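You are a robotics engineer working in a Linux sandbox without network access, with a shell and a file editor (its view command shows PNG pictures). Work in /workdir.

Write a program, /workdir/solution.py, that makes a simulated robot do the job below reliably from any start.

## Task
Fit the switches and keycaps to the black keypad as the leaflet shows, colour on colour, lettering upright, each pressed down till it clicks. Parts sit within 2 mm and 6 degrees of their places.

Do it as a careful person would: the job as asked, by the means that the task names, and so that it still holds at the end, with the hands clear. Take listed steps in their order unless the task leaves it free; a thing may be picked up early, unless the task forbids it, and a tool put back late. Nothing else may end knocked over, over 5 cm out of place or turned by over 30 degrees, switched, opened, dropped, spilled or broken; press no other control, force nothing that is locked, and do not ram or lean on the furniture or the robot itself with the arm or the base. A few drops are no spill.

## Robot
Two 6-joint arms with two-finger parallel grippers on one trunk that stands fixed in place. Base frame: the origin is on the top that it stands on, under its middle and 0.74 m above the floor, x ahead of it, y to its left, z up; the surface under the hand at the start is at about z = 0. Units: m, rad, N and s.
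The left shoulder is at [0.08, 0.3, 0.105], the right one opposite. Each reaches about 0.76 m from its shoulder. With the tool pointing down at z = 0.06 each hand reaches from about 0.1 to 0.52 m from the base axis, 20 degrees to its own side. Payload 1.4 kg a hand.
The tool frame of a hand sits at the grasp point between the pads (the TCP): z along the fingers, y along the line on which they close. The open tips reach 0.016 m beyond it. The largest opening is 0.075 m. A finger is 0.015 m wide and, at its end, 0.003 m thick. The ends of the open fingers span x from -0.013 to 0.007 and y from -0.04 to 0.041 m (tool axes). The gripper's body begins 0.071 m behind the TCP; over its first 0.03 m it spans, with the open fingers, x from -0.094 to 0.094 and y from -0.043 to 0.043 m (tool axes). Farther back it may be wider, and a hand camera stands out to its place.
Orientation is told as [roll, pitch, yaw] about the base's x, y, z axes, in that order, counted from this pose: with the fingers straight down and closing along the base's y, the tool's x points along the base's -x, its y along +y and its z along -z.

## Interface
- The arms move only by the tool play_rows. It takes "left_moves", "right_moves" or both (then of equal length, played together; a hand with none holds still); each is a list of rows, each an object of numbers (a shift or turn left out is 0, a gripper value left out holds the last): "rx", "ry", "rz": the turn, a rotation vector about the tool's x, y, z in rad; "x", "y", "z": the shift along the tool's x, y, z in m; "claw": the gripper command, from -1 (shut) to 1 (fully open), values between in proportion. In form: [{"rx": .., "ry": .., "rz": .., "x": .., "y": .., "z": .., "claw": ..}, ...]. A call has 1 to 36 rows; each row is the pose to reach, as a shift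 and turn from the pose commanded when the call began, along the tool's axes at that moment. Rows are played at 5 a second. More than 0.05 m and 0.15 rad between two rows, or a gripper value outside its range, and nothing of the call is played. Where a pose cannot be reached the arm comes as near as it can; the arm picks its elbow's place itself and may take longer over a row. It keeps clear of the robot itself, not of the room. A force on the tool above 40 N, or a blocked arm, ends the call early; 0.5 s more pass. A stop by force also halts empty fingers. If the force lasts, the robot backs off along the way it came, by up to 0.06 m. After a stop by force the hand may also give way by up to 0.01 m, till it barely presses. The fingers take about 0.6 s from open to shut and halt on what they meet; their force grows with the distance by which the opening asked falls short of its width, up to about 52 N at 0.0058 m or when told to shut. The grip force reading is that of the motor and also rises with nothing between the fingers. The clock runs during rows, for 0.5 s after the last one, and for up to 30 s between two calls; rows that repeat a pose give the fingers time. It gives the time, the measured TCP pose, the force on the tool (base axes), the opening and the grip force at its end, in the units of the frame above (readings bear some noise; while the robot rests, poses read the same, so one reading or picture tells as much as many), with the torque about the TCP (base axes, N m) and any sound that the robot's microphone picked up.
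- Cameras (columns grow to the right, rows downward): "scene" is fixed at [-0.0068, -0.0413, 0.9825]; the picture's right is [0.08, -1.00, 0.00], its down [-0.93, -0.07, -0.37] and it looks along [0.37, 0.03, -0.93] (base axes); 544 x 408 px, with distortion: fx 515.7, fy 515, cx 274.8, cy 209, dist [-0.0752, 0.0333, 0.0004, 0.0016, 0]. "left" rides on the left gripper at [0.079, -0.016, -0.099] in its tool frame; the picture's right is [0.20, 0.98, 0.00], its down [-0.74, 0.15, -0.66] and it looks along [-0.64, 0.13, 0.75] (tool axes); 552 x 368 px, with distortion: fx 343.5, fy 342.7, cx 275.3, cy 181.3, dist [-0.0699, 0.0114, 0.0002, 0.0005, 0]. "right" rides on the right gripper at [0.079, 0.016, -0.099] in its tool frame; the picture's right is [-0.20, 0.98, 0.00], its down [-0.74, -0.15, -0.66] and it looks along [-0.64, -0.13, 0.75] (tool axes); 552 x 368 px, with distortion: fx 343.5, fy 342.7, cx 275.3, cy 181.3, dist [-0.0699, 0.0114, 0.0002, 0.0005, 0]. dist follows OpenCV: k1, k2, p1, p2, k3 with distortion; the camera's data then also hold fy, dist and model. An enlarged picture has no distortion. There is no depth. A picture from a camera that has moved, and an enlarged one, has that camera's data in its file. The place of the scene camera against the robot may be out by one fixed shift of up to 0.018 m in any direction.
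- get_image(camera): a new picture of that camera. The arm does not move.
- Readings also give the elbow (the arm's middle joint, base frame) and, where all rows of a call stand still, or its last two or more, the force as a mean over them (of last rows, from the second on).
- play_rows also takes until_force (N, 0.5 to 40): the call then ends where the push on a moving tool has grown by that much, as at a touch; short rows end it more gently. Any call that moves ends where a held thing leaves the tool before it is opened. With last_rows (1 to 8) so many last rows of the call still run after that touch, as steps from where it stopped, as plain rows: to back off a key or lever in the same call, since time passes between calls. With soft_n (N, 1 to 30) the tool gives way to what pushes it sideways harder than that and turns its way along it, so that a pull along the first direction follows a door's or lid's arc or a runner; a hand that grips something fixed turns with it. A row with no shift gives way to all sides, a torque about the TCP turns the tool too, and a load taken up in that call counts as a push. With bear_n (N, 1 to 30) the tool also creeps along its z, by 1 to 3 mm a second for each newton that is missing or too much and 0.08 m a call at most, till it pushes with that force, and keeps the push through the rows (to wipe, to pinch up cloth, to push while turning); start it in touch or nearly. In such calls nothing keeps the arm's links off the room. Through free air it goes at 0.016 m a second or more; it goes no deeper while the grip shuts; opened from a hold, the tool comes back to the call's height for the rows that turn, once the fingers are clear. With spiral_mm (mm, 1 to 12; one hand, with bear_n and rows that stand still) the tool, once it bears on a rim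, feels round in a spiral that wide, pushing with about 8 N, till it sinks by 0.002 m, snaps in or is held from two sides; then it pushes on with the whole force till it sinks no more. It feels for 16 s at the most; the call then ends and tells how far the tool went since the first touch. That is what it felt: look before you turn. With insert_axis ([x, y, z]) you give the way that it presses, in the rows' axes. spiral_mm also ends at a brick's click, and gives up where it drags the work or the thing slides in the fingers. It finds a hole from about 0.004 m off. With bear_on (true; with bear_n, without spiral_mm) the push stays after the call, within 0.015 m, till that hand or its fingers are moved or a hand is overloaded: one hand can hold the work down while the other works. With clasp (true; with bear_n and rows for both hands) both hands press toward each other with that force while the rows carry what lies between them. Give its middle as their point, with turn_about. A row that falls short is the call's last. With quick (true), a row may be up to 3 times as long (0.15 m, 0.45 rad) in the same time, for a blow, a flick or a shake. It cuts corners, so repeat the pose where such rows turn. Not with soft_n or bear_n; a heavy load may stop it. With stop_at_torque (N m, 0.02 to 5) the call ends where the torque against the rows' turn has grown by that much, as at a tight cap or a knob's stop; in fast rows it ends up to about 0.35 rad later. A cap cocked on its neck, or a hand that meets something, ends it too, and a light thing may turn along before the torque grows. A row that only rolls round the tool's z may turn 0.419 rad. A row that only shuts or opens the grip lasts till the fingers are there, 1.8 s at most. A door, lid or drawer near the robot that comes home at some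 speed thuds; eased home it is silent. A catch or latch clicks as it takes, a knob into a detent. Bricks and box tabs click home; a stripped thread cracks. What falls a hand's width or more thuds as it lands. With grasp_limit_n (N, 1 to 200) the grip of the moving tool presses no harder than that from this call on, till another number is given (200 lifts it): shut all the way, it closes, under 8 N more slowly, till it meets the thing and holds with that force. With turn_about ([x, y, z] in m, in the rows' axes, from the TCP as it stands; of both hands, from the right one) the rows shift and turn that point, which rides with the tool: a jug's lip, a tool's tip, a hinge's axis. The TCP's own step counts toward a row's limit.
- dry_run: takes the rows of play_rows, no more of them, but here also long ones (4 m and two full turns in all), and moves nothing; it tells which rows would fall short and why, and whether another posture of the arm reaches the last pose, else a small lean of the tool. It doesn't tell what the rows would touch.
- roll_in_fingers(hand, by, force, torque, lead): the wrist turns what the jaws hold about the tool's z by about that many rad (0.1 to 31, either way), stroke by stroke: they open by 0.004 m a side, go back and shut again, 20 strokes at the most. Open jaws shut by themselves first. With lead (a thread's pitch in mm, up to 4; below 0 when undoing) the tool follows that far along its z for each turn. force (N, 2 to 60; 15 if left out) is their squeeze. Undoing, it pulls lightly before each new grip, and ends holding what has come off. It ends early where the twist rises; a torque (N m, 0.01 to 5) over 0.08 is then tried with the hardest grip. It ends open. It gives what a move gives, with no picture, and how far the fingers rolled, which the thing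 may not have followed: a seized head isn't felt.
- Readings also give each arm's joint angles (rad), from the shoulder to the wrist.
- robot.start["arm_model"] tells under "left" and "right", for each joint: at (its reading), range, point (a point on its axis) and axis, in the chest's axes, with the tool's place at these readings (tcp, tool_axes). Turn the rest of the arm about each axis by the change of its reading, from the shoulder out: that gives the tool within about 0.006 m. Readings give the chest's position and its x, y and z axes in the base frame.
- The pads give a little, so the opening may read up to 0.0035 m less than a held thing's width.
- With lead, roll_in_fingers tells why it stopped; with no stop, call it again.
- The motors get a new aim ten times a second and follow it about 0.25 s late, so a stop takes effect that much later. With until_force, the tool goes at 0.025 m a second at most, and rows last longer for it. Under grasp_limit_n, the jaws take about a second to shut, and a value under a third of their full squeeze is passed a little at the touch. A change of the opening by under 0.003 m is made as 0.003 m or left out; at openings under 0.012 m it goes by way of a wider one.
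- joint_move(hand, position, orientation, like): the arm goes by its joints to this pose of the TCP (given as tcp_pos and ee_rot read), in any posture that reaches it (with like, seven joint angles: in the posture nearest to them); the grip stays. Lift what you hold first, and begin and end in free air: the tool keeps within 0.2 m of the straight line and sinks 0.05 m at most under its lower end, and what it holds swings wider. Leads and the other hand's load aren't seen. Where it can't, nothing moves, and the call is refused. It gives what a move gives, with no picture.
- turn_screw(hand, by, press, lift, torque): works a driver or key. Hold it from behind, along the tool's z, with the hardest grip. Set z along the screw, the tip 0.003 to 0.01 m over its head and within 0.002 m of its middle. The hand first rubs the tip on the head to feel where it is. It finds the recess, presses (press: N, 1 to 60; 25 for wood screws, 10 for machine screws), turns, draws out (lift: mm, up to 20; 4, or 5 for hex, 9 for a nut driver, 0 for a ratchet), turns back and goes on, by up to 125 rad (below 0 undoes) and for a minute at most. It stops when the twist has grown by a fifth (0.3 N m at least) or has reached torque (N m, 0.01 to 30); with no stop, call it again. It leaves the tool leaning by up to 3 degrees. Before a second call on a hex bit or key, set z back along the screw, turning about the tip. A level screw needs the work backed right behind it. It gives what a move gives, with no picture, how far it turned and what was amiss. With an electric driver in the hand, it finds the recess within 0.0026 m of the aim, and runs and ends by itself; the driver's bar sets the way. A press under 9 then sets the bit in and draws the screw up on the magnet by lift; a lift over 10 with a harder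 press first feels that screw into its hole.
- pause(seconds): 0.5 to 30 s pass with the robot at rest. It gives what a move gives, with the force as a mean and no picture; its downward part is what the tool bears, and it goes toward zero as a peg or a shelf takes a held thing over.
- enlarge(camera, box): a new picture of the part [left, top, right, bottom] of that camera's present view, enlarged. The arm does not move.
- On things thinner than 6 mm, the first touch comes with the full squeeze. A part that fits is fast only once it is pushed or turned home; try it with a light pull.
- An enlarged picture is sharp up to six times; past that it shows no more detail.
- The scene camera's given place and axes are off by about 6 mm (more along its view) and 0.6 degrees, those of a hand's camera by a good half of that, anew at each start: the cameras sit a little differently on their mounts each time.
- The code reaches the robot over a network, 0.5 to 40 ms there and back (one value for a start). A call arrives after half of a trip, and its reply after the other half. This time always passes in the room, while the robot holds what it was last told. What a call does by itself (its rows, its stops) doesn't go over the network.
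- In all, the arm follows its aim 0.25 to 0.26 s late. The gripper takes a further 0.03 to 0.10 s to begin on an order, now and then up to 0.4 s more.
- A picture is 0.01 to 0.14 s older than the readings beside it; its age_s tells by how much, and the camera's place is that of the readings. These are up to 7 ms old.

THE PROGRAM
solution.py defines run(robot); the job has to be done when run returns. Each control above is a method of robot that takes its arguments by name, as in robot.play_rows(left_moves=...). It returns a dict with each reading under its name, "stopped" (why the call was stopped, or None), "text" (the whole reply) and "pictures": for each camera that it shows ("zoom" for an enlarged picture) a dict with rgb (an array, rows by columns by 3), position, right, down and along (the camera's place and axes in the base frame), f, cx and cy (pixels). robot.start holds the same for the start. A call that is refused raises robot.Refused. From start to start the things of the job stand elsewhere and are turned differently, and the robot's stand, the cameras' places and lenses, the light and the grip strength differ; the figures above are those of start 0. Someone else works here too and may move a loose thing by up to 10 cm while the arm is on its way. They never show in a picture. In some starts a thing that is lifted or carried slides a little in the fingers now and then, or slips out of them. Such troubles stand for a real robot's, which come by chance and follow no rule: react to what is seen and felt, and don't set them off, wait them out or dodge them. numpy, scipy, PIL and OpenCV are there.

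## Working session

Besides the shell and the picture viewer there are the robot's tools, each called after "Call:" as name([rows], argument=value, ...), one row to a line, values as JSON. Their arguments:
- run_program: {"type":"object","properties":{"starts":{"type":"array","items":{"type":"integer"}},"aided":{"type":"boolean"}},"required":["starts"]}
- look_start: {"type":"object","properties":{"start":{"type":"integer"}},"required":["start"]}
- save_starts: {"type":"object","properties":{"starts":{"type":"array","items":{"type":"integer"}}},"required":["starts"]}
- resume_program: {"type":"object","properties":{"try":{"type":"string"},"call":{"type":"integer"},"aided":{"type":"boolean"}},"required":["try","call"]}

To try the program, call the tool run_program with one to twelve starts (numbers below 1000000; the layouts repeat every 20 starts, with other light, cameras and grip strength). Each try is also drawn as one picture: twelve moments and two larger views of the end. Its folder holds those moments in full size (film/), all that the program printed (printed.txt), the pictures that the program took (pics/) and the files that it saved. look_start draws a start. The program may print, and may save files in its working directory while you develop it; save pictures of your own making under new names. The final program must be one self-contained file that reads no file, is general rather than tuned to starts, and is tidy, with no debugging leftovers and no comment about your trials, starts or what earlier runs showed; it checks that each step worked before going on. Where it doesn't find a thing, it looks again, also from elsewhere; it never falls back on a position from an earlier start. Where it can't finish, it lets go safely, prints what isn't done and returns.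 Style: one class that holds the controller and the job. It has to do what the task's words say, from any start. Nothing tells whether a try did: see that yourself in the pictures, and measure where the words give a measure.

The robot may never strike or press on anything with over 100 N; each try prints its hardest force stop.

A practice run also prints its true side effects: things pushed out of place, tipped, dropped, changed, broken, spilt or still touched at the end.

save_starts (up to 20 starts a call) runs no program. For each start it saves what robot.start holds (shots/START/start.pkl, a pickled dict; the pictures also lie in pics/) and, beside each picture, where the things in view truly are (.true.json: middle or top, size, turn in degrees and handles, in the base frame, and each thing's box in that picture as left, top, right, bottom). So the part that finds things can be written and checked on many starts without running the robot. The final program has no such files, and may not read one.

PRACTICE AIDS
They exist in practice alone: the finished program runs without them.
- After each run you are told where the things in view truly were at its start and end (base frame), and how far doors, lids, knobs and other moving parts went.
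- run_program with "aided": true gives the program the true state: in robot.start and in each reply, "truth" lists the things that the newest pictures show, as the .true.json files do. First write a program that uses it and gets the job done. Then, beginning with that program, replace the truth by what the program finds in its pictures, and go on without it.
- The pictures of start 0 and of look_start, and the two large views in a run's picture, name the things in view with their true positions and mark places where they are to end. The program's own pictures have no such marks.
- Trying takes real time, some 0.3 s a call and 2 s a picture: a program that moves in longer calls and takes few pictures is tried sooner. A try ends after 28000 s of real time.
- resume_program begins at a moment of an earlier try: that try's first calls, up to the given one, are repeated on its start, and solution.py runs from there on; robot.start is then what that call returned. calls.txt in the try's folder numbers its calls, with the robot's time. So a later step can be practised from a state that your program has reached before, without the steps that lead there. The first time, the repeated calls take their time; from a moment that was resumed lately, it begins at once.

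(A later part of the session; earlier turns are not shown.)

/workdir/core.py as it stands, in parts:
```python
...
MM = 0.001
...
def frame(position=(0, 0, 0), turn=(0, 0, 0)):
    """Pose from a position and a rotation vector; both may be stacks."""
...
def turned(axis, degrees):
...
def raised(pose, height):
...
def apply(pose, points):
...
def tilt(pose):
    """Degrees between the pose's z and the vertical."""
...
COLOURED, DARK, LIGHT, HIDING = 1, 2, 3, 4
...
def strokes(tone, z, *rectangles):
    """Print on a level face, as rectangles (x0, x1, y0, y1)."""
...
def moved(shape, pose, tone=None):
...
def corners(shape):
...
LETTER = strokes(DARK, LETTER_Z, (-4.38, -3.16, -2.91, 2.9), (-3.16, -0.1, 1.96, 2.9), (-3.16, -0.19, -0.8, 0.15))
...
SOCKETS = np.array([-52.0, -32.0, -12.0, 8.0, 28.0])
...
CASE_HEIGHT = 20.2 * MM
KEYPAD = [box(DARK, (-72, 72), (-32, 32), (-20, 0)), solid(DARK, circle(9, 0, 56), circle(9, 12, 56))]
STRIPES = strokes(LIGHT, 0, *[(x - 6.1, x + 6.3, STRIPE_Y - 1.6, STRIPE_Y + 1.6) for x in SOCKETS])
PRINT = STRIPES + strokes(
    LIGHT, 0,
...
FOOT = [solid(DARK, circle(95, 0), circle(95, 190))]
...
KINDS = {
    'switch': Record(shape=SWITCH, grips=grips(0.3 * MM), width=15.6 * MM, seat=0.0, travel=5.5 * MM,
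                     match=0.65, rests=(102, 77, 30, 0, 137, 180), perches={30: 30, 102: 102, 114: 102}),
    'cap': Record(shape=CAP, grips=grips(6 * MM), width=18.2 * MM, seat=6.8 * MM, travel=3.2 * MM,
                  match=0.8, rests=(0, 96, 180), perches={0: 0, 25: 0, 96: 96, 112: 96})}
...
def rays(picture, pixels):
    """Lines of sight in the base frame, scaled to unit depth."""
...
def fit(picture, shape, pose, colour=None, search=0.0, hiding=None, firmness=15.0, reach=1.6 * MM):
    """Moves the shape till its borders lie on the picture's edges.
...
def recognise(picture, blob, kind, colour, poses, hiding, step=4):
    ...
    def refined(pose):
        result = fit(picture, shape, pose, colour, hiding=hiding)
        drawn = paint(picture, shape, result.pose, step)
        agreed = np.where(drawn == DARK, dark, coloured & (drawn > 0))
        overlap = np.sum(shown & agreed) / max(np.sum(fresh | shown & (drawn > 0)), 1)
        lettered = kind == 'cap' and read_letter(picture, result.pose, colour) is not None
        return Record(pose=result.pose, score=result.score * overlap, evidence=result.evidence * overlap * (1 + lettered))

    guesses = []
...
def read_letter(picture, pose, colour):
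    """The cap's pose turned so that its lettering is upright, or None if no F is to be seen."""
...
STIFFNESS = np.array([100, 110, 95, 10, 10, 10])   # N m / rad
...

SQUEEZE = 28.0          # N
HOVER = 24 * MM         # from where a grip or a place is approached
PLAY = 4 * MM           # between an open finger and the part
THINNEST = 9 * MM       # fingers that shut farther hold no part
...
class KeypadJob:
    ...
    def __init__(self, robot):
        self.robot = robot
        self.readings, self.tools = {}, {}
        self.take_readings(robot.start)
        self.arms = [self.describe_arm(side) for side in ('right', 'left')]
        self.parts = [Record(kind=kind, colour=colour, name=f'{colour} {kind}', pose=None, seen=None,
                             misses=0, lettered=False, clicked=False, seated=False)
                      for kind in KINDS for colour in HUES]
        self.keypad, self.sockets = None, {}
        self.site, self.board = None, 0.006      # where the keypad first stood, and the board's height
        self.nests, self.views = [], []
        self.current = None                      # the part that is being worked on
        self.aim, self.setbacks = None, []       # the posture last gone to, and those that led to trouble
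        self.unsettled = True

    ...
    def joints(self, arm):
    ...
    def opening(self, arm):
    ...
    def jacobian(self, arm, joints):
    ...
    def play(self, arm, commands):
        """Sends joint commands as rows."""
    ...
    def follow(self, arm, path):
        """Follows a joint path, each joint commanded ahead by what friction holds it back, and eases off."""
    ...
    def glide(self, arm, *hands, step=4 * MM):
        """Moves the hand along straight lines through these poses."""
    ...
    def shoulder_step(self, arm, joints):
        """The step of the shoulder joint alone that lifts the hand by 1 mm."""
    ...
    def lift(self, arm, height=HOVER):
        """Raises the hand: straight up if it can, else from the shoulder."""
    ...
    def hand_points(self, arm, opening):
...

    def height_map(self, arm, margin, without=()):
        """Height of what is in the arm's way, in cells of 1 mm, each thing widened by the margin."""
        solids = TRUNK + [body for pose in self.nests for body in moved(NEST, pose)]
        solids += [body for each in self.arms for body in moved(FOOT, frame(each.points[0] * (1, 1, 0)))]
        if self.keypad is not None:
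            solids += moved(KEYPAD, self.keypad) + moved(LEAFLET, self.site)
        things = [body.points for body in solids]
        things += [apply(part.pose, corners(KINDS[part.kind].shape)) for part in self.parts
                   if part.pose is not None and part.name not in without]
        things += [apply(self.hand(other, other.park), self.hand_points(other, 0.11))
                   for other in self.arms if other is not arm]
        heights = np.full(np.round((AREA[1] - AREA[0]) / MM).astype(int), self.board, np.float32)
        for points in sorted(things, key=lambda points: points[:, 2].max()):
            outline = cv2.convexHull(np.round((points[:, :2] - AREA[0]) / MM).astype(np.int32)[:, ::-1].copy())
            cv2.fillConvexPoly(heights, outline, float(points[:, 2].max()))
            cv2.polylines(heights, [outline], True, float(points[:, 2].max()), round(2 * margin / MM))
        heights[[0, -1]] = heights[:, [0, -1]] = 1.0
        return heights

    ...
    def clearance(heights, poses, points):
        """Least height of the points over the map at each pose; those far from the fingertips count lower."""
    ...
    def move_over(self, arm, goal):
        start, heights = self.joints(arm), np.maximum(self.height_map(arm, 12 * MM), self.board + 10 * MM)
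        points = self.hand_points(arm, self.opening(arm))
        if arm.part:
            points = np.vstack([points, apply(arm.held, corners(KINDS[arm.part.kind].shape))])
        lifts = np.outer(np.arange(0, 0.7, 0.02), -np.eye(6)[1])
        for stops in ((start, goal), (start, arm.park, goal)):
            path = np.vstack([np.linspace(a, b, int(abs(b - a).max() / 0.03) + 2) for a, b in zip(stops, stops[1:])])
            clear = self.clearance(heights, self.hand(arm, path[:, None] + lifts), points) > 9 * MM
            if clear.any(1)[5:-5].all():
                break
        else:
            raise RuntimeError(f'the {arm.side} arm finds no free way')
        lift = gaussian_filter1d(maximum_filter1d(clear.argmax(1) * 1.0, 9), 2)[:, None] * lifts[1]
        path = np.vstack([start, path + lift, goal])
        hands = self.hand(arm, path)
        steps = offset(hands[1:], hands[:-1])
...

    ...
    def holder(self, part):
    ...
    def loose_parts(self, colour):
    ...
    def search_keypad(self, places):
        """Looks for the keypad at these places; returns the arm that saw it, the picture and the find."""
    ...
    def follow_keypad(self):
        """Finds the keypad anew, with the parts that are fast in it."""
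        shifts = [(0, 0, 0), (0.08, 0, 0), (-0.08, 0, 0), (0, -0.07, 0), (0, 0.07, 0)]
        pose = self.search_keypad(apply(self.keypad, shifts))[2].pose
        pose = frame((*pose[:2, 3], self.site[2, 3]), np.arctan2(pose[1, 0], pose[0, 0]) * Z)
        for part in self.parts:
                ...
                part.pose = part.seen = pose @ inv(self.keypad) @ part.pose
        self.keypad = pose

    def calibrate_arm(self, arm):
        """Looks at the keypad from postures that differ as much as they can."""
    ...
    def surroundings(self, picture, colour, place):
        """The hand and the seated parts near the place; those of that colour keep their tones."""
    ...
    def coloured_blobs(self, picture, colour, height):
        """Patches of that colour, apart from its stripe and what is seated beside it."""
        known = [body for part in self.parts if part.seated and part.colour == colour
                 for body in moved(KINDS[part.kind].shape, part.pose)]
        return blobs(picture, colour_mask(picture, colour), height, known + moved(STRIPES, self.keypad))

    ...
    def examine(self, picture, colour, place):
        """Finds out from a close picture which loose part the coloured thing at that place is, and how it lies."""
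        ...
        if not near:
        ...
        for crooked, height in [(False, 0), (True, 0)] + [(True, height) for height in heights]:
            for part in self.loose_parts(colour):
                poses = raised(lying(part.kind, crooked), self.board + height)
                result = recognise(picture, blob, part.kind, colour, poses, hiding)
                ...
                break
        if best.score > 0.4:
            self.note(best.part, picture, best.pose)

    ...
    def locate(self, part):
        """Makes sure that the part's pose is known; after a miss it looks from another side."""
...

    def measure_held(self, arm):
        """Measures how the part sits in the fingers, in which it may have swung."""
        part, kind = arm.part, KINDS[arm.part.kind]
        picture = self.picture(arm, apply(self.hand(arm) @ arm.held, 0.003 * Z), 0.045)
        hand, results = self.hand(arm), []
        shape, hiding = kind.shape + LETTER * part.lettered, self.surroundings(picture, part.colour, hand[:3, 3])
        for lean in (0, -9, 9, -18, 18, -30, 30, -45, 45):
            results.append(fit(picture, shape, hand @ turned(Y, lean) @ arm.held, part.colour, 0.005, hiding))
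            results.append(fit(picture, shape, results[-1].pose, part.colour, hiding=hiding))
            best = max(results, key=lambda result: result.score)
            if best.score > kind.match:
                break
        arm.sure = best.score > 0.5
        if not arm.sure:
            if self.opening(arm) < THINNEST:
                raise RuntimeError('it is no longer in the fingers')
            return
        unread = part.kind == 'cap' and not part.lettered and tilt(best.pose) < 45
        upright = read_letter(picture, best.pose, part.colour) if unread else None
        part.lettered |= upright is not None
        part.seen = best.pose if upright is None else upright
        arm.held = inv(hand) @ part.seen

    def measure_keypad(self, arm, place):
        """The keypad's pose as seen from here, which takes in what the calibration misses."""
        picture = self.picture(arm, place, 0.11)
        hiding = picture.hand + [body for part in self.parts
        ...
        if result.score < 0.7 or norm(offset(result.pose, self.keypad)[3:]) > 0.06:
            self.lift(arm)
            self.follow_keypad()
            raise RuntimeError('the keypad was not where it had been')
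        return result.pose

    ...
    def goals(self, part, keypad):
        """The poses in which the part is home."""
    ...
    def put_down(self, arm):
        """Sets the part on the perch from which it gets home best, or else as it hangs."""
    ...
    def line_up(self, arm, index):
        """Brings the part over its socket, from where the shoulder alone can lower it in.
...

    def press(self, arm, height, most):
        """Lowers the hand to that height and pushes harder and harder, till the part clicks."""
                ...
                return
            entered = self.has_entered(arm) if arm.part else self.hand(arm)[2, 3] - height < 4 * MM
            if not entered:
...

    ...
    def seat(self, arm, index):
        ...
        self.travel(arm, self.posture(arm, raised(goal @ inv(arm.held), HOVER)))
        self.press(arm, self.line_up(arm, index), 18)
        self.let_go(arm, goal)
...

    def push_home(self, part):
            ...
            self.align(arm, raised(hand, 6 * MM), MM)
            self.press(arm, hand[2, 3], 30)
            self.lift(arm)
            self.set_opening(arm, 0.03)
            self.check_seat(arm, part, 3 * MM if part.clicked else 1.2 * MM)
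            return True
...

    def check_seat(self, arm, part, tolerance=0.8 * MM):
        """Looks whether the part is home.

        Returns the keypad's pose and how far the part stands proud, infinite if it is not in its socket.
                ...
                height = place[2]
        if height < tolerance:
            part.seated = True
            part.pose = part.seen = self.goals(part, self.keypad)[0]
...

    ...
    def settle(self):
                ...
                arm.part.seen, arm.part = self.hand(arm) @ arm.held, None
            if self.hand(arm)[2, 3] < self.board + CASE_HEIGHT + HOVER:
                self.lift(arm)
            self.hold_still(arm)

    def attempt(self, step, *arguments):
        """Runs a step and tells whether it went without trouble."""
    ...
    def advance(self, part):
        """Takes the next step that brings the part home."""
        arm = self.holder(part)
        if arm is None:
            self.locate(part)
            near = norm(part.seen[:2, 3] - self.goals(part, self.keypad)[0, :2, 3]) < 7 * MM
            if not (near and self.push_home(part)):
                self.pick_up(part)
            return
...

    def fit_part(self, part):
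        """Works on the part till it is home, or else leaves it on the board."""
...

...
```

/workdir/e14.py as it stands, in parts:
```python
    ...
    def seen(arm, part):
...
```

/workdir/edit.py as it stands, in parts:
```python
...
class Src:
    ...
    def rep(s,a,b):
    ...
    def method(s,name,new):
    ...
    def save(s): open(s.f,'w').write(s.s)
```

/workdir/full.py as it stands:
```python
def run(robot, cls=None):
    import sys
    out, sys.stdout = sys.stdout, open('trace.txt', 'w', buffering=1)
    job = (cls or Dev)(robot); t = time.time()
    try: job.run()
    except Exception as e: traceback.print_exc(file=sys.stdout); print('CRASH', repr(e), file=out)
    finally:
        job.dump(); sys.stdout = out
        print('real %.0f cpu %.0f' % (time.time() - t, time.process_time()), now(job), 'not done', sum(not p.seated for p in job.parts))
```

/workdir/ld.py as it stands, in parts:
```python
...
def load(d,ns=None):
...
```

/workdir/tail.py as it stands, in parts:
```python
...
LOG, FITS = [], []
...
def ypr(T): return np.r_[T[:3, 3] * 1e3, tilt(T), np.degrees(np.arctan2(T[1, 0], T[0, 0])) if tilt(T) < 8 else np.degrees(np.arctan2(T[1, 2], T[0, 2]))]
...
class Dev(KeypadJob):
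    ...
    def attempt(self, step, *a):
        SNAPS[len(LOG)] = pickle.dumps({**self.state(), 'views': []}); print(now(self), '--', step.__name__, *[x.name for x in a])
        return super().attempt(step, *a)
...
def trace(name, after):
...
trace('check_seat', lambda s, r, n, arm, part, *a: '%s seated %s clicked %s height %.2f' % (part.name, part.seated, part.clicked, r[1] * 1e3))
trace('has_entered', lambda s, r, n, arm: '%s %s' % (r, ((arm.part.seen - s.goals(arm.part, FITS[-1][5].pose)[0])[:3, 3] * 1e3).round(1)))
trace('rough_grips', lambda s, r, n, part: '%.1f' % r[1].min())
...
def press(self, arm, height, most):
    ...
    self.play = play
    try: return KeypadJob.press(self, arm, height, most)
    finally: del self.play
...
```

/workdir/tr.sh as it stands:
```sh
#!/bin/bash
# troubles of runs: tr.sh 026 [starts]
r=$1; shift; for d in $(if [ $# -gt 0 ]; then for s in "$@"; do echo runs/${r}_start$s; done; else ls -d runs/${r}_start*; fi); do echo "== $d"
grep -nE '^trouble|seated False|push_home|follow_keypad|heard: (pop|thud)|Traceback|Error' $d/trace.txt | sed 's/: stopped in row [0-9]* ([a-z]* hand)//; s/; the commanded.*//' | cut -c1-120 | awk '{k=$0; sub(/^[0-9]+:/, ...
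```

View /workdir/v/a.png

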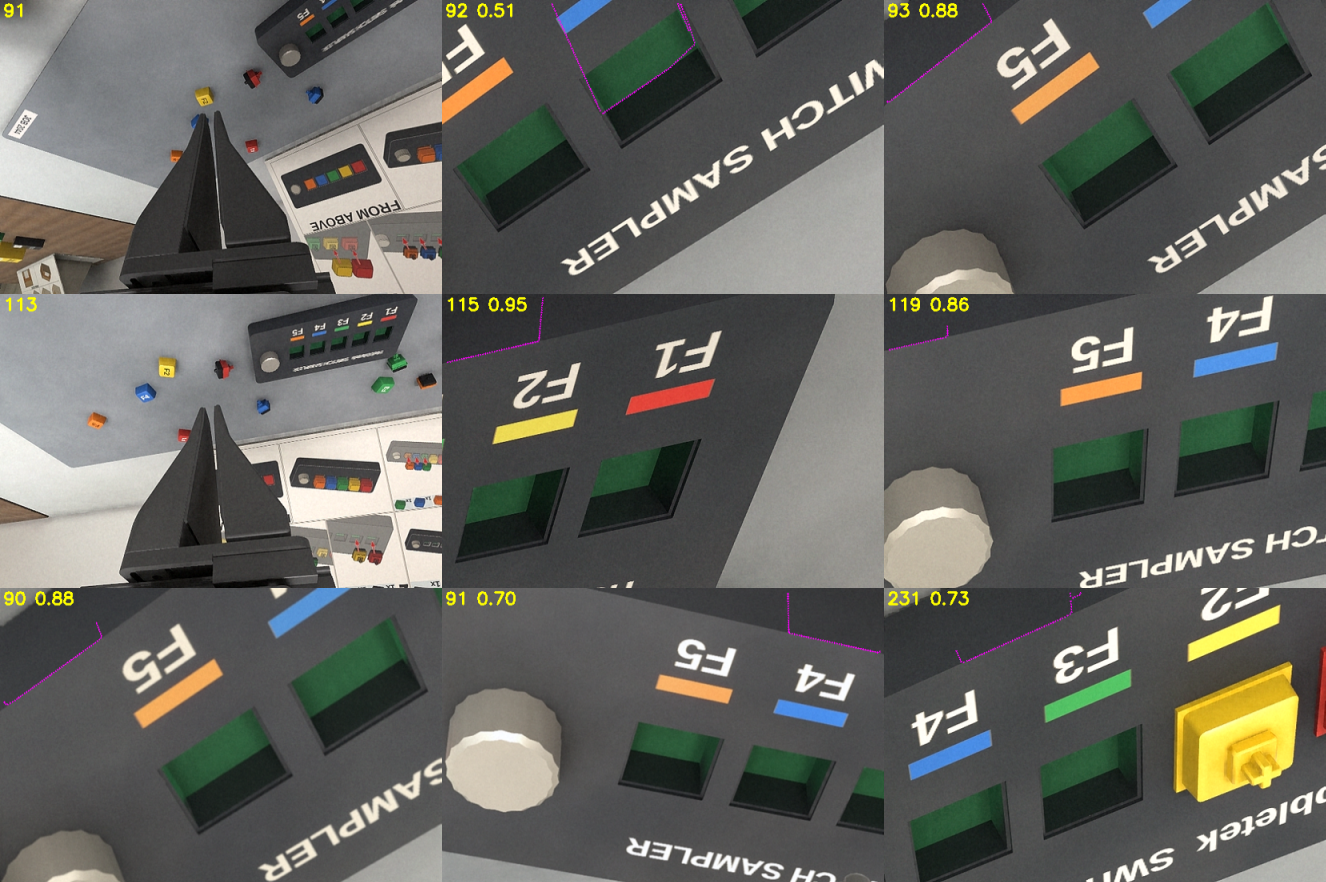

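```bash
cd /workdir && export OMP_NUM_THREADS=1 && cat > ed4.py <<'E'
exec(open('edit.py').read()); S=Src()
# sockets are known things
S.rep("PRINT = STRIPES + strokes(", "HOLES = strokes(DARK, 0, *[(x - 7, x + 7, -7, 7) for x in SOCKETS])\nPRINT = STRIPES + strokes(")
S.rep('''"""Patches of that colour, apart from its stripe and what is seated beside it."""''', '''"""Patches of that colour, apart from the stripes, the insides of the sockets and what is seated."""''')
S.rep("known + moved(STRIPES, self.keypad))", "known + moved(STRIPES + HOLES, self.keypad))")
S.rep('''        agreed = np.where(drawn == DARK, dark, coloured & (drawn > 0))
        overlap = np.sum(shown & agreed) / max(np.sum(fresh | shown & (drawn > 0)), 1)
        lettered = kind == 'cap' and read_letter(picture, result.pose, colour) is not None
        return Record(pose=result.pose, score=result.score * overlap, evidence=result.evidence * overlap * (1 + lettered))
''', '''        agreed = shown & np.where(drawn == DARK, dark, coloured)
        overlap = min(np.sum(agreed & area) / max(np.sum(fresh | shown & area), 1) + allowance
                      for area, allowance in ((drawn > 0, 0), (drawn == COLOURED, 0.1)))
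        weight = 2 if kind == 'cap' and read_letter(picture, result.pose, colour) is not None else 1
        return Record(pose=result.pose, score=result.score * overlap, evidence=result.evidence * overlap * weight)
''')
S.rep('''            for part in self.loose_parts(colour):
                poses''', '''            for part in (part for part in self.loose_parts(colour) if part.pose is None or not crooked):
                poses''')
S.rep("        if best.score > 0.4:\n", "        if best.score > 0.55 or best.score > 0.4 and best.part.pose is None:\n")
# the way
S.rep('''        solids += [body for each in self.arms for body in moved(FOOT, frame(each.points[0] * (1, 1, 0)))]
''', '''        if 'feet' not in without:
            solids += [body for each in self.arms for body in moved(FOOT, frame(each.points[0] * (1, 1, 0)))]
''')
S.rep('''        start, heights = self.joints(arm), np.maximum(self.height_map(arm, 12 * MM), self.board + 10 * MM)
        points = self.hand_points(arm, self.opening(arm))
''', '''        start, points = self.joints(arm), self.hand_points(arm, self.opening(arm))
''')
S.rep('''        for stops in ((start, goal), (start, arm.park, goal)):
''', '''        for via, without in (([], []), ([arm.park], []), ([arm.park], ['feet'])):
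            stops = [start, *via, goal]
            heights = np.maximum(self.height_map(arm, 12 * MM, without), self.board + 10 * MM)
''')
# the keypad
S.rep('''        self.keypad, self.sockets = None, {}
''', '''        self.keypad, self.sockets, self.keypad_misses = None, {}, 0
''')
S.rep('''        pose = self.search_keypad(apply(self.keypad, shifts))[2].pose
''', '''        self.keypad_misses += 1
        pose = self.search_keypad(apply(self.keypad, shifts))[2].pose
''')
S.rep('''        self.keypad = pose

''', '''        self.keypad, self.keypad_misses = pose, 0

''')
S.rep('''            self.lift(arm)
            self.follow_keypad()
            raise RuntimeError('the keypad was not where it had been')
''', '''            self.keypad_misses = 1
            raise RuntimeError('the keypad is not where it was')
''')
S.method('measure_held', '''
    def measure_held(self, arm):
        """Measures how the part sits in the fingers, in which it may have slid or swung."""
        part, kind = arm.part, KINDS[arm.part.kind]
        picture = self.picture(arm, apply(self.hand(arm) @ arm.held, 0.003 * Z), 0.045)
        hand, shape = self.hand(arm), kind.shape + LETTER * part.lettered
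        hiding = self.surroundings(picture, part.colour, hand[:3, 3]) + moved(KEYPAD, raised(self.keypad, -5 * MM))
        part.seen = hand @ arm.held
        results = [fit(picture, shape, part.seen, part.colour, hiding=hiding, reach=0)]
        for lean in (0, -9, 9, -18, 18, -30, 30, -45, 45):
            results.append(fit(picture, shape, hand @ turned(Y, lean) @ arm.held, part.colour, 0.005, hiding))
            results.append(fit(picture, shape, results[-1].pose, part.colour, hiding=hiding))
            best = max(results, key=lambda result: result.score)
            if best.score > kind.match:
                break
        arm.sure = best.score > 0.5
        if not arm.sure:
            if self.opening(arm) < THINNEST:
                raise RuntimeError('it is no longer in the fingers')
            return
        unread = part.kind == 'cap' and not part.lettered and tilt(best.pose) < 45
        upright = read_letter(picture, best.pose, part.colour) if unread else None
        part.lettered |= upright is not None
        part.seen = best.pose if upright is None else upright
        arm.held = inv(hand) @ part.seen
''')
S.rep('''        self.lift(arm)
        self.measure_held(arm)

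    def let_go''', '''        self.withdraw(arm)
        if arm.part:
            self.measure_held(arm)

    def withdraw(self, arm):
        """Lifts the held part; one that a light pull does not draw out of its socket is left there."""
        part, hand, entry = arm.part, self.hand(arm), KINDS[arm.part.kind].travel
        x, y, z = (hand @ arm.held - self.goals(part, self.keypad)[0])[:3, 3]
        if np.hypot(x, y) < 7 * MM and z < entry + 4 * MM:
            self.lift(arm, 6 * MM)
            try:
                fast = self.stand_off(arm)[1] < entry + MM
            except RuntimeError:
                fast = True
            if fast:
                self.glide(arm, hand, step=MM)
                self.let_go(arm, hand @ arm.held)
                return
        self.lift(arm)

    def let_go''')
S.method('press', '''
    def press(self, arm, height):
        """Lowers the hand to that height and pushes harder and harder, till the part clicks."""
        start, gap = self.joints(arm), (self.hand(arm)[2, 3] - height) / MM
        path = start - np.outer(np.linspace(0, gap, int(abs(gap)) + 3)[1:], self.shoulder_step(arm, start))
        self.follow(arm, path)
        yielding = -self.jacobian(arm, path[-1])[2] / STIFFNESS
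        command = path[-1] + arm.sag + np.sign(yielding) * arm.slack * (0, 1, 1, 0, 0, 0)
        for count, force in enumerate(PUSHES if arm.part else PUSHES + (30,)):
            self.play(arm, command + np.outer(force + np.array([-4, -2, 0, 0, 0, 0]), yielding))
            if self.current.clicked:
                return
            if arm.part and count:
                beside, above = self.stand_off(arm)
                caught = beside > 2 * MM or above > 0.65 * KINDS[arm.part.kind].travel
            else:
                caught = count and self.hand(arm)[2, 3] - height > 4 * MM
            if caught:
                raise RuntimeError('it caught on the rim of its socket')
''')
S.method('has_entered', '''
    def stand_off(self, arm):
        """Looks how far the held part is beside and above its place."""
        part = arm.part
        self.measure_held(arm)
        x, y, z = (part.seen - self.goals(part, self.measure_keypad(arm, part.seen[:3, 3]))[0])[:3, 3]
        return np.hypot(x, y), z
''')
S.rep("self.press(arm, self.line_up(arm, index), 18)", "self.press(arm, self.line_up(arm, index))")
S.rep("self.press(arm, hand[2, 3], 30)", "self.press(arm, hand[2, 3])")
S.rep("SQUEEZE = 28.0          # N\n", "SQUEEZE = 28.0          # N\nPUSHES = (6, 6, 12, 18, 24)   # N, one after the other\n")
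S.rep("self.check_seat(arm, part, 3 * MM if part.clicked else 1.2 * MM)", "self.check_seat(arm, part, pressed=True)")
S.rep("def check_seat(self, arm, part, tolerance=0.8 * MM):\n        \"\"\"Looks whether the part is home.\n", "def check_seat(self, arm, part, pressed=False):\n        \"\"\"Looks whether the part is home; it also must have clicked, or have been pressed from above.\n")
S.rep("        if height < tolerance:\n", "        if height < {(1, 1): 3 * MM, (1, 0): 1.2 * MM, (0, 1): 0.8 * MM}.get((pressed, part.clicked), -np.inf):\n")
S.rep('''            if self.hand(arm)[2, 3] < self.board + CASE_HEIGHT + HOVER:
                self.lift(arm)
''', '''            if self.hand(arm)[2, 3] < self.board + CASE_HEIGHT + HOVER:
                (self.withdraw if arm.part else self.lift)(arm)
''')
S.rep('''        arm = self.holder(part)
        if arm is None:
            self.locate(part)
''', '''        arm = self.holder(part)
        if self.keypad_misses:
            self.follow_keypad()
        if arm is None:
            self.locate(part)
''')
S.method('fit_part', '''
    def abandon(self, part, at_once):
        """Puts the part down if it is in a hand: on a free place, or at once where the hand is."""
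        arm = self.holder(part)
        if arm and at_once:
            points = np.vstack([self.hand_points(arm, self.opening(arm)), self.held_points(arm)])
            self.lift(arm, -self.clearance(self.height_map(arm, MM, ['feet']), self.hand(arm), points))
            self.let_go(arm, self.hand(arm) @ arm.held)
        elif arm:
            self.put_down(arm)

    def fit_part(self, part):
        """Works on the part till it is home, or else leaves it on the board."""
        self.current, self.setbacks = part, []
        for _ in range(30):
            if not part.seated and part.misses < 5 and self.keypad_misses < 4:
                self.attempt(self.advance, part)
        for count in range(6):
            if self.holder(part):
                self.attempt(self.abandon, part, count > 3)
''')
S.rep('''        start, points = self.joints(arm), self.hand_points(arm, self.opening(arm))
        if arm.part:
            points = np.vstack([points, apply(arm.held, corners(KINDS[arm.part.kind].shape))])
''', '''        start, points = self.joints(arm), self.moving_points(arm)
''')
S.rep('''            points = np.vstack([self.hand_points(arm, self.opening(arm)), self.held_points(arm)])
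            self.lift(arm, -self.clearance(self.height_map(arm, MM, ['feet']), self.hand(arm), points))
''', '''            heights = self.height_map(arm, MM, ['feet'])
            self.lift(arm, -self.clearance(heights, self.hand(arm), self.moving_points(arm)))
''')
S.rep('''    def height_map(self''', '''    def moving_points(self, arm):
        """Points of the hand as it is now, and of the part that it holds."""
        held = [apply(arm.held, corners(KINDS[arm.part.kind].shape))] if arm.part else []
        return np.vstack([self.hand_points(arm, self.opening(arm)), *held])

    def height_map(self''')
S.save()
S=Src('tail.py')
S.rep("trace('has_entered', lambda s, r, n, arm: '%s %s' % (r, ((arm.part.seen - s.goals(arm.part, FITS[-1][5].pose)[0])[:3, 3] * 1e3).round(1)))", "trace('stand_off', lambda s, r, n, arm: '%s' % (((arm.part.seen - s.goals(arm.part, FITS[-1][5].pose)[0])[:3, 3] * 1e3).round(1)))\ntrace('withdraw', lambda s, r, n, arm: 'calls %d %s' % (n, 'kept' if arm.part else 'LEFT IN'))")
S.rep("def press(self, arm, height, most):", "def press(self, arm, height):")
S.rep("KeypadJob.press(self, arm, height, most)", "KeypadJob.press(self, arm, height)")
S.rep("*[x.name for x in a])", "*[getattr(x, 'name', x) for x in a])\n        if time.process_time() > 1200 or len(LOG) > 1600: raise KeyError('dev limit')")
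S.save()
E
python ed4.py && sed -i "s/push_home|follow_keypad/push_home|LEFT IN|follow_keypad/" tr.sh && cat core.py tail.py full.py > solution.py && python -c "import solution" && ls t*.py && head -30 t7.py
```

```text
t1.py
t10.py
t2.py
t3.py
t4.py
t5.py
t6.py
t7.py
t8.py
t9.py
tail.py
tmpl.py
exec(open('t2.py').read().split("if __name__")[0])
D,job=revive('026_start5'); job.setbacks=[]; job.aim=None; job.current=None; job.keypad=job.site
job.tools={}; job.take_readings(job.readings)
for i,p in enumerate(job.parts):
    p.seated=i<5; p.pose=job.goals(p,job.keypad)[0] if p.seated else None
part=job.parts[5]
for P in (frame((-0.05,-0.0003,0.008))@turned(Z,57)@turned(Y,45)@turned(Z,30), frame((-0.052,-0.004,0.0076))@turned(Z,-87)@turned(Y,56)):
  for k in (5,7):
    part=job.parts[k]; part.pose=part.seen=job.keypad@frame((0.02*(k-5),0,0))@P
    t=time.time(); plan=job.plan(part); arm,hand,w=job.choose_grip(part,plan); print(w,(inv(job.keypad)@hand).round(3)[:3].tolist(),time.time()-t)
    arm.held=inv(hand)@part.seen
    poses=job.perches(part,(DOWN@arm.held)[None]); print(job.grip_costs(arm,part,poses,inv(arm.held)[None],[part.name],w).min(), job.grip_costs(arm,part,plan.perches,inv(arm.held)[None],[part.name],w).min())
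    part.pose=None
```

```bash
cd /workdir && export OMP_NUM_THREADS=1 && python - <<'E'
exec(open('edit.py').read()); S=Src()
S.rep("        if height < {(1, 1): 3 * MM, (1, 0): 1.2 * MM, (0, 1): 0.8 * MM}.get((pressed, part.clicked), -np.inf):\n",
"""        tolerance = (3 * MM if part.clicked else 1.2 * MM) if pressed else 0.8 * MM
        if height < tolerance and (pressed or part.clicked):
""")
S.save()
E
cat core.py tail.py full.py > solution.py; cat t6.py; cat > t10.py <<'E'
exec(open('ld.py').read())
import __main__, solution
for run, snap, whole, close in (('030_start14', 106, [91, 113], [92, 93, 115, 119]), ('030_start16', 99, [], [90]), ('030_start13', 107, [], [231])):
    D = load(run, whole + close); job = Dev.__new__(Dev); vars(job).update(pickle.loads(D['snaps'][snap])); job.readings = {}
    job.note = lambda part, picture, pose: print('   NOTE', part.name, ypr(pose))
    for n in whole:
        print(run, n, [(b.place.round(3).tolist(), round(b.area)) for b in job.coloured_blobs(D['pics'][n], 'green', job.board + 0.008)])
    for n in close:
        p = D['pics'][n]; ray = rays(p, np.array([276., 184])); place = p.pose[:3, 3] + ray * (job.board + 0.008 - p.pose[2, 3]) / ray[2]
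        print(run, n, [round(b.area) for b in job.coloured_blobs(p, 'green', place[2])])
        for part in job.loose_parts('green'): part.pose = None
        t = time.time(); job.examine(p, 'green', place); print('  ', time.time() - t)
E
python t10.py
```

```text
exec(open('t2.py').read().split("if __name__")[0])
for d,ns in (('026_start10',[260,262,263,264,269,328,329,332,333]),('026_start3',[473,474,476,477,478])):
    D,job=revive(d); arm=job.arms[0]; print(d, 'limits',arm.limits.T)
    for n in ns:
        l=D['log'][n-1]; r=l['reply']
        if 'right_joint angles' in r: print(n,l['name'],len(l['args'].get('right_moves',[])),np.array(r['right_joint angles'])[JOINTS],'cmd after',D['log'][n]['cmd'][0] if n<len(D['log']) else arm.command,[x for x in r['text'].split('\n') if not x.startswith(('time','left','right','chest'))])
030_start14 91 [([0.613, -0.208, 0.014], 364), ([0.279, -1.004, 0.014], 80), ([1.975, -0.157, 0.014], 229)]
030_start14 113 [([0.337, 0.013, 0.014], 205), ([0.371, 0.008, 0.014], 328), ([0.651, 0.176, 0.014], 120), ([0.686, 0.017, 0.014], 476), ([0.895, 0.209, 0.014], 456)]
030_start14 92 [0, 5, 5]
   0.01573657989501953
030_start14 93 [5, 5]
   0.01535344123840332
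030_start14 115 [3, 3]
   0.01533961296081543
030_start14 119 [1, 4, 4]
   0.015672683715820312
030_start16 90 [5, 5]
   0.013106107711791992
030_start13 231 [2, 4, 4]
   0.013343572616577148
```

```bash
cd /workdir && export OMP_NUM_THREADS=1 && cat > t10.py <<'E'
exec(open('ld.py').read())
import __main__, solution, re
_rec = recognise; R = []
def recognise(*a, **k):
    r = _rec(*a, **k); R.append(r); return r
for run in ('030_start14', '030_start4', '030_start13'):
    L = open('runs/%s/trace.txt' % run).read().split('-- advance')[0].split('\n')
    items = [(int(re.search(r'#(\d+)', l)[1]), l.split('note ')[1].split()[:2], np.array(l.split('[')[1].split(']')[0].split(), float), l.split('TRUE')[1]) for l in L if ' note ' in l]
    D = load(run, [i[0] for i in items]); job = Dev.__new__(Dev); vars(job).update(pickle.loads(D['snaps'][sorted(D['snaps'])[1]])); job.readings = {}
    out = []
    job.note = lambda part, picture, pose: out.append((part.name, ypr(pose)))
    for n, (c, k), v, T in items:
        for part in job.loose_parts(c): part.pose = None
        R.clear(); out.clear(); t = time.time(); job.examine(D['pics'][n], c, np.r_[v[:2] * MM, job.board + 0.008])
        print(n, c, k, out and (out[0][0], (out[0][1] - v).round(0).tolist()), [round(r.score, 2) for r in R], '%.1fs' % (time.time() - t))
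E
python t10.py; grep -l 'recognise\|examine' t*.py c*.py
```

```text
59 yellow switch ('yellow switch', [0.0, 0.0, 0.0, 0.0, 0.0]) [np.float64(0.88), np.float64(0.25)] 0.9s
60 green switch ('green switch', [-0.0, -0.0, -2.0, 0.0, -0.0]) [np.float64(0.73), np.float64(0.17)] 1.0s
61 green cap ('green cap', [0.0, 0.0, -3.0, 0.0, -89.0]) [np.float64(0.22), np.float64(0.83)] 1.0s
62 orange switch ('orange switch', [-0.0, 0.0, -4.0, -0.0, -0.0]) [np.float64(0.49), np.float64(0.0), np.float64(0.52), np.float64(0.0)] 6.9s
72 red switch ('red switch', [0.0, -0.0, -2.0, 0.0, -0.0]) [np.float64(0.78), np.float64(0.2)] 0.9s
73 red cap ('red cap', [-0.0, 1.0, -2.0, -0.0, -90.0]) [np.float64(0.25), np.float64(0.92)] 0.8s
74 yellow cap ('yellow cap', [-0.0, 0.0, -3.0, 0.0, 90.0]) [np.float64(0.13), np.float64(0.95)] 0.9s
75 blue cap ('blue cap', [-0.0, 1.0, -3.0, 0.0, -90.0]) [np.float64(0.19), np.float64(0.95)] 0.8s
76 blue switch ('blue switch', [-0.0, 0.0, -2.0, 0.0, -0.0]) [np.float64(0.69), np.float64(0.23)] 0.8s
77 orange cap ('orange cap', [-1.0, 1.0, -3.0, 0.0, 180.0]) [np.float64(0.29), np.float64(0.91)] 0.8s
93 green switch [] [] 0.0s
52 red switch ('red switch', [0.0, 0.0, -1.0, 0.0, -0.0]) [np.float64(0.8), np.float64(0.6)] 0.9s
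53 yellow switch ('yellow switch', [0.0, 0.0, 1.0, -0.0, -0.0]) [np.float64(0.67), np.float64(0.2)] 0.9s
54 blue switch ('blue switch', [0.0, -0.0, -0.0, -0.0, -1.0]) [np.float64(0.58), np.float64(0.0)] 0.8s
61 yellow cap ('yellow cap', [-0.0, 0.0, -2.0, 0.0, 0.0]) [np.float64(0.3), np.float64(0.93)] 0.8s
62 green switch ('green switch', [0.0, -0.0, -1.0, 0.0, 0.0]) [np.float64(0.75), np.float64(0.0)] 0.8s
63 orange switch ('orange switch', [3.0, -2.0, -4.0, 3.0, 7.0]) [np.float64(0.55), np.float64(0.0), np.float64(0.57), np.float64(0.0)] 6.9s
71 green switch [] [] 0.0s
75 green switch ('green switch', [-0.0, 0.0, -3.0, -0.0, 0.0]) [np.float64(0.69), np.float64(0.0)] 0.8s
81 red cap ('red cap', [0.0, 0.0, -1.0, -0.0, -90.0]) [np.float64(0.16), np.float64(0.94)] 0.9s
82 green switch [] [] 0.0s
83 green switch [] [] 0.0s
84 green switch [] [] 0.0s
85 green switch [] [] 0.0s
86 green switch [] [] 0.0s
87 green cap ('green cap', [0.0, -0.0, -1.0, -0.0, 90.0]) [np.float64(0.34), np.float64(0.78)] 0.9s
88 green switch ('green switch', [-0.0, 0.0, -1.0, 0.0, 0.0]) [np.float64(0.77), np.float64(0.17)] 0.9s
89 blue cap ('blue cap', [-1.0, 1.0, -1.0, -0.0, -90.0]) [np.float64(0.33), np.float64(0.85)] 0.9s
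90 orange cap ('orange cap', [-0.0, 0.0, -0.0, 0.0, -1.0]) [np.float64(0.19), np.float64(0.94)] 0.9s
53 red switch ('red switch', [-0.0, -0.0, -3.0, 0.0, 0.0]) [np.float64(0.67), np.float64(0.0)] 0.9s
54 yellow switch ('yellow switch', [0.0, -0.0, -3.0, 0.0, 0.0]) [np.float64(0.72), np.float64(0.21)] 1.0s
63 red cap ('red cap', [-0.0, 0.0, -5.0, -0.0, 180.0]) [np.float64(0.17), np.float64(0.95)] 1.0s
64 green switch ('green switch', [0.0, -0.0, -3.0, 0.0, -0.0]) [np.float64(0.51), np.float64(0.0), np.float64(0.51), np.float64(0.0)] 7.2s
65 blue switch ('blue switch', [-0.0, -0.0, -4.0, 0.0, -0.0]) [np.float64(0.64), np.float64(0.0)] 0.8s
66 orange switch ('orange switch', [-0.0, 0.0, -1.0, 0.0, 0.0]) [np.float64(0.55), np.float64(0.0)] 0.9s
75 green switch [] [] 0.0s
78 green cap ('green cap', [-0.0, 0.0, -4.0, 0.0, 180.0]) [np.float64(0.2), np.float64(0.85)] 1.0s
79 blue cap ('blue cap', [-0.0, 0.0, -4.0, -0.0, 180.0]) [np.float64(0.32), np.float64(0.82)] 1.0s
86 yellow cap ('yellow cap', [-0.0, 0.0, -2.0, 0.0, -90.0]) [np.float64(0.25), np.float64(0.93)] 1.0s
87 green switch [] [] 0.0s
88 green switch [] [] 0.0s
89 green switch ('green switch', [-4.0, -1.0, -0.0, 0.0, 5.0]) [np.float64(0.48), np.float64(0.0), np.float64(0.53), np.float64(0.0)] 7.0s
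90 orange cap ('orange cap', [-0.0, 0.0, -2.0, -0.0, 90.0]) [np.float64(0.39), np.float64(0.92)] 1.0s
97 green switch [] [] 0.0s
98 green switch [] [] 0.0s
99 green switch [] [] 0.0s
t10.py
c10.py
c3.py
c4.py
core.py
core_v1.py
core_v2.py
core_v3.py
core_v4.py
core_v5.py
```

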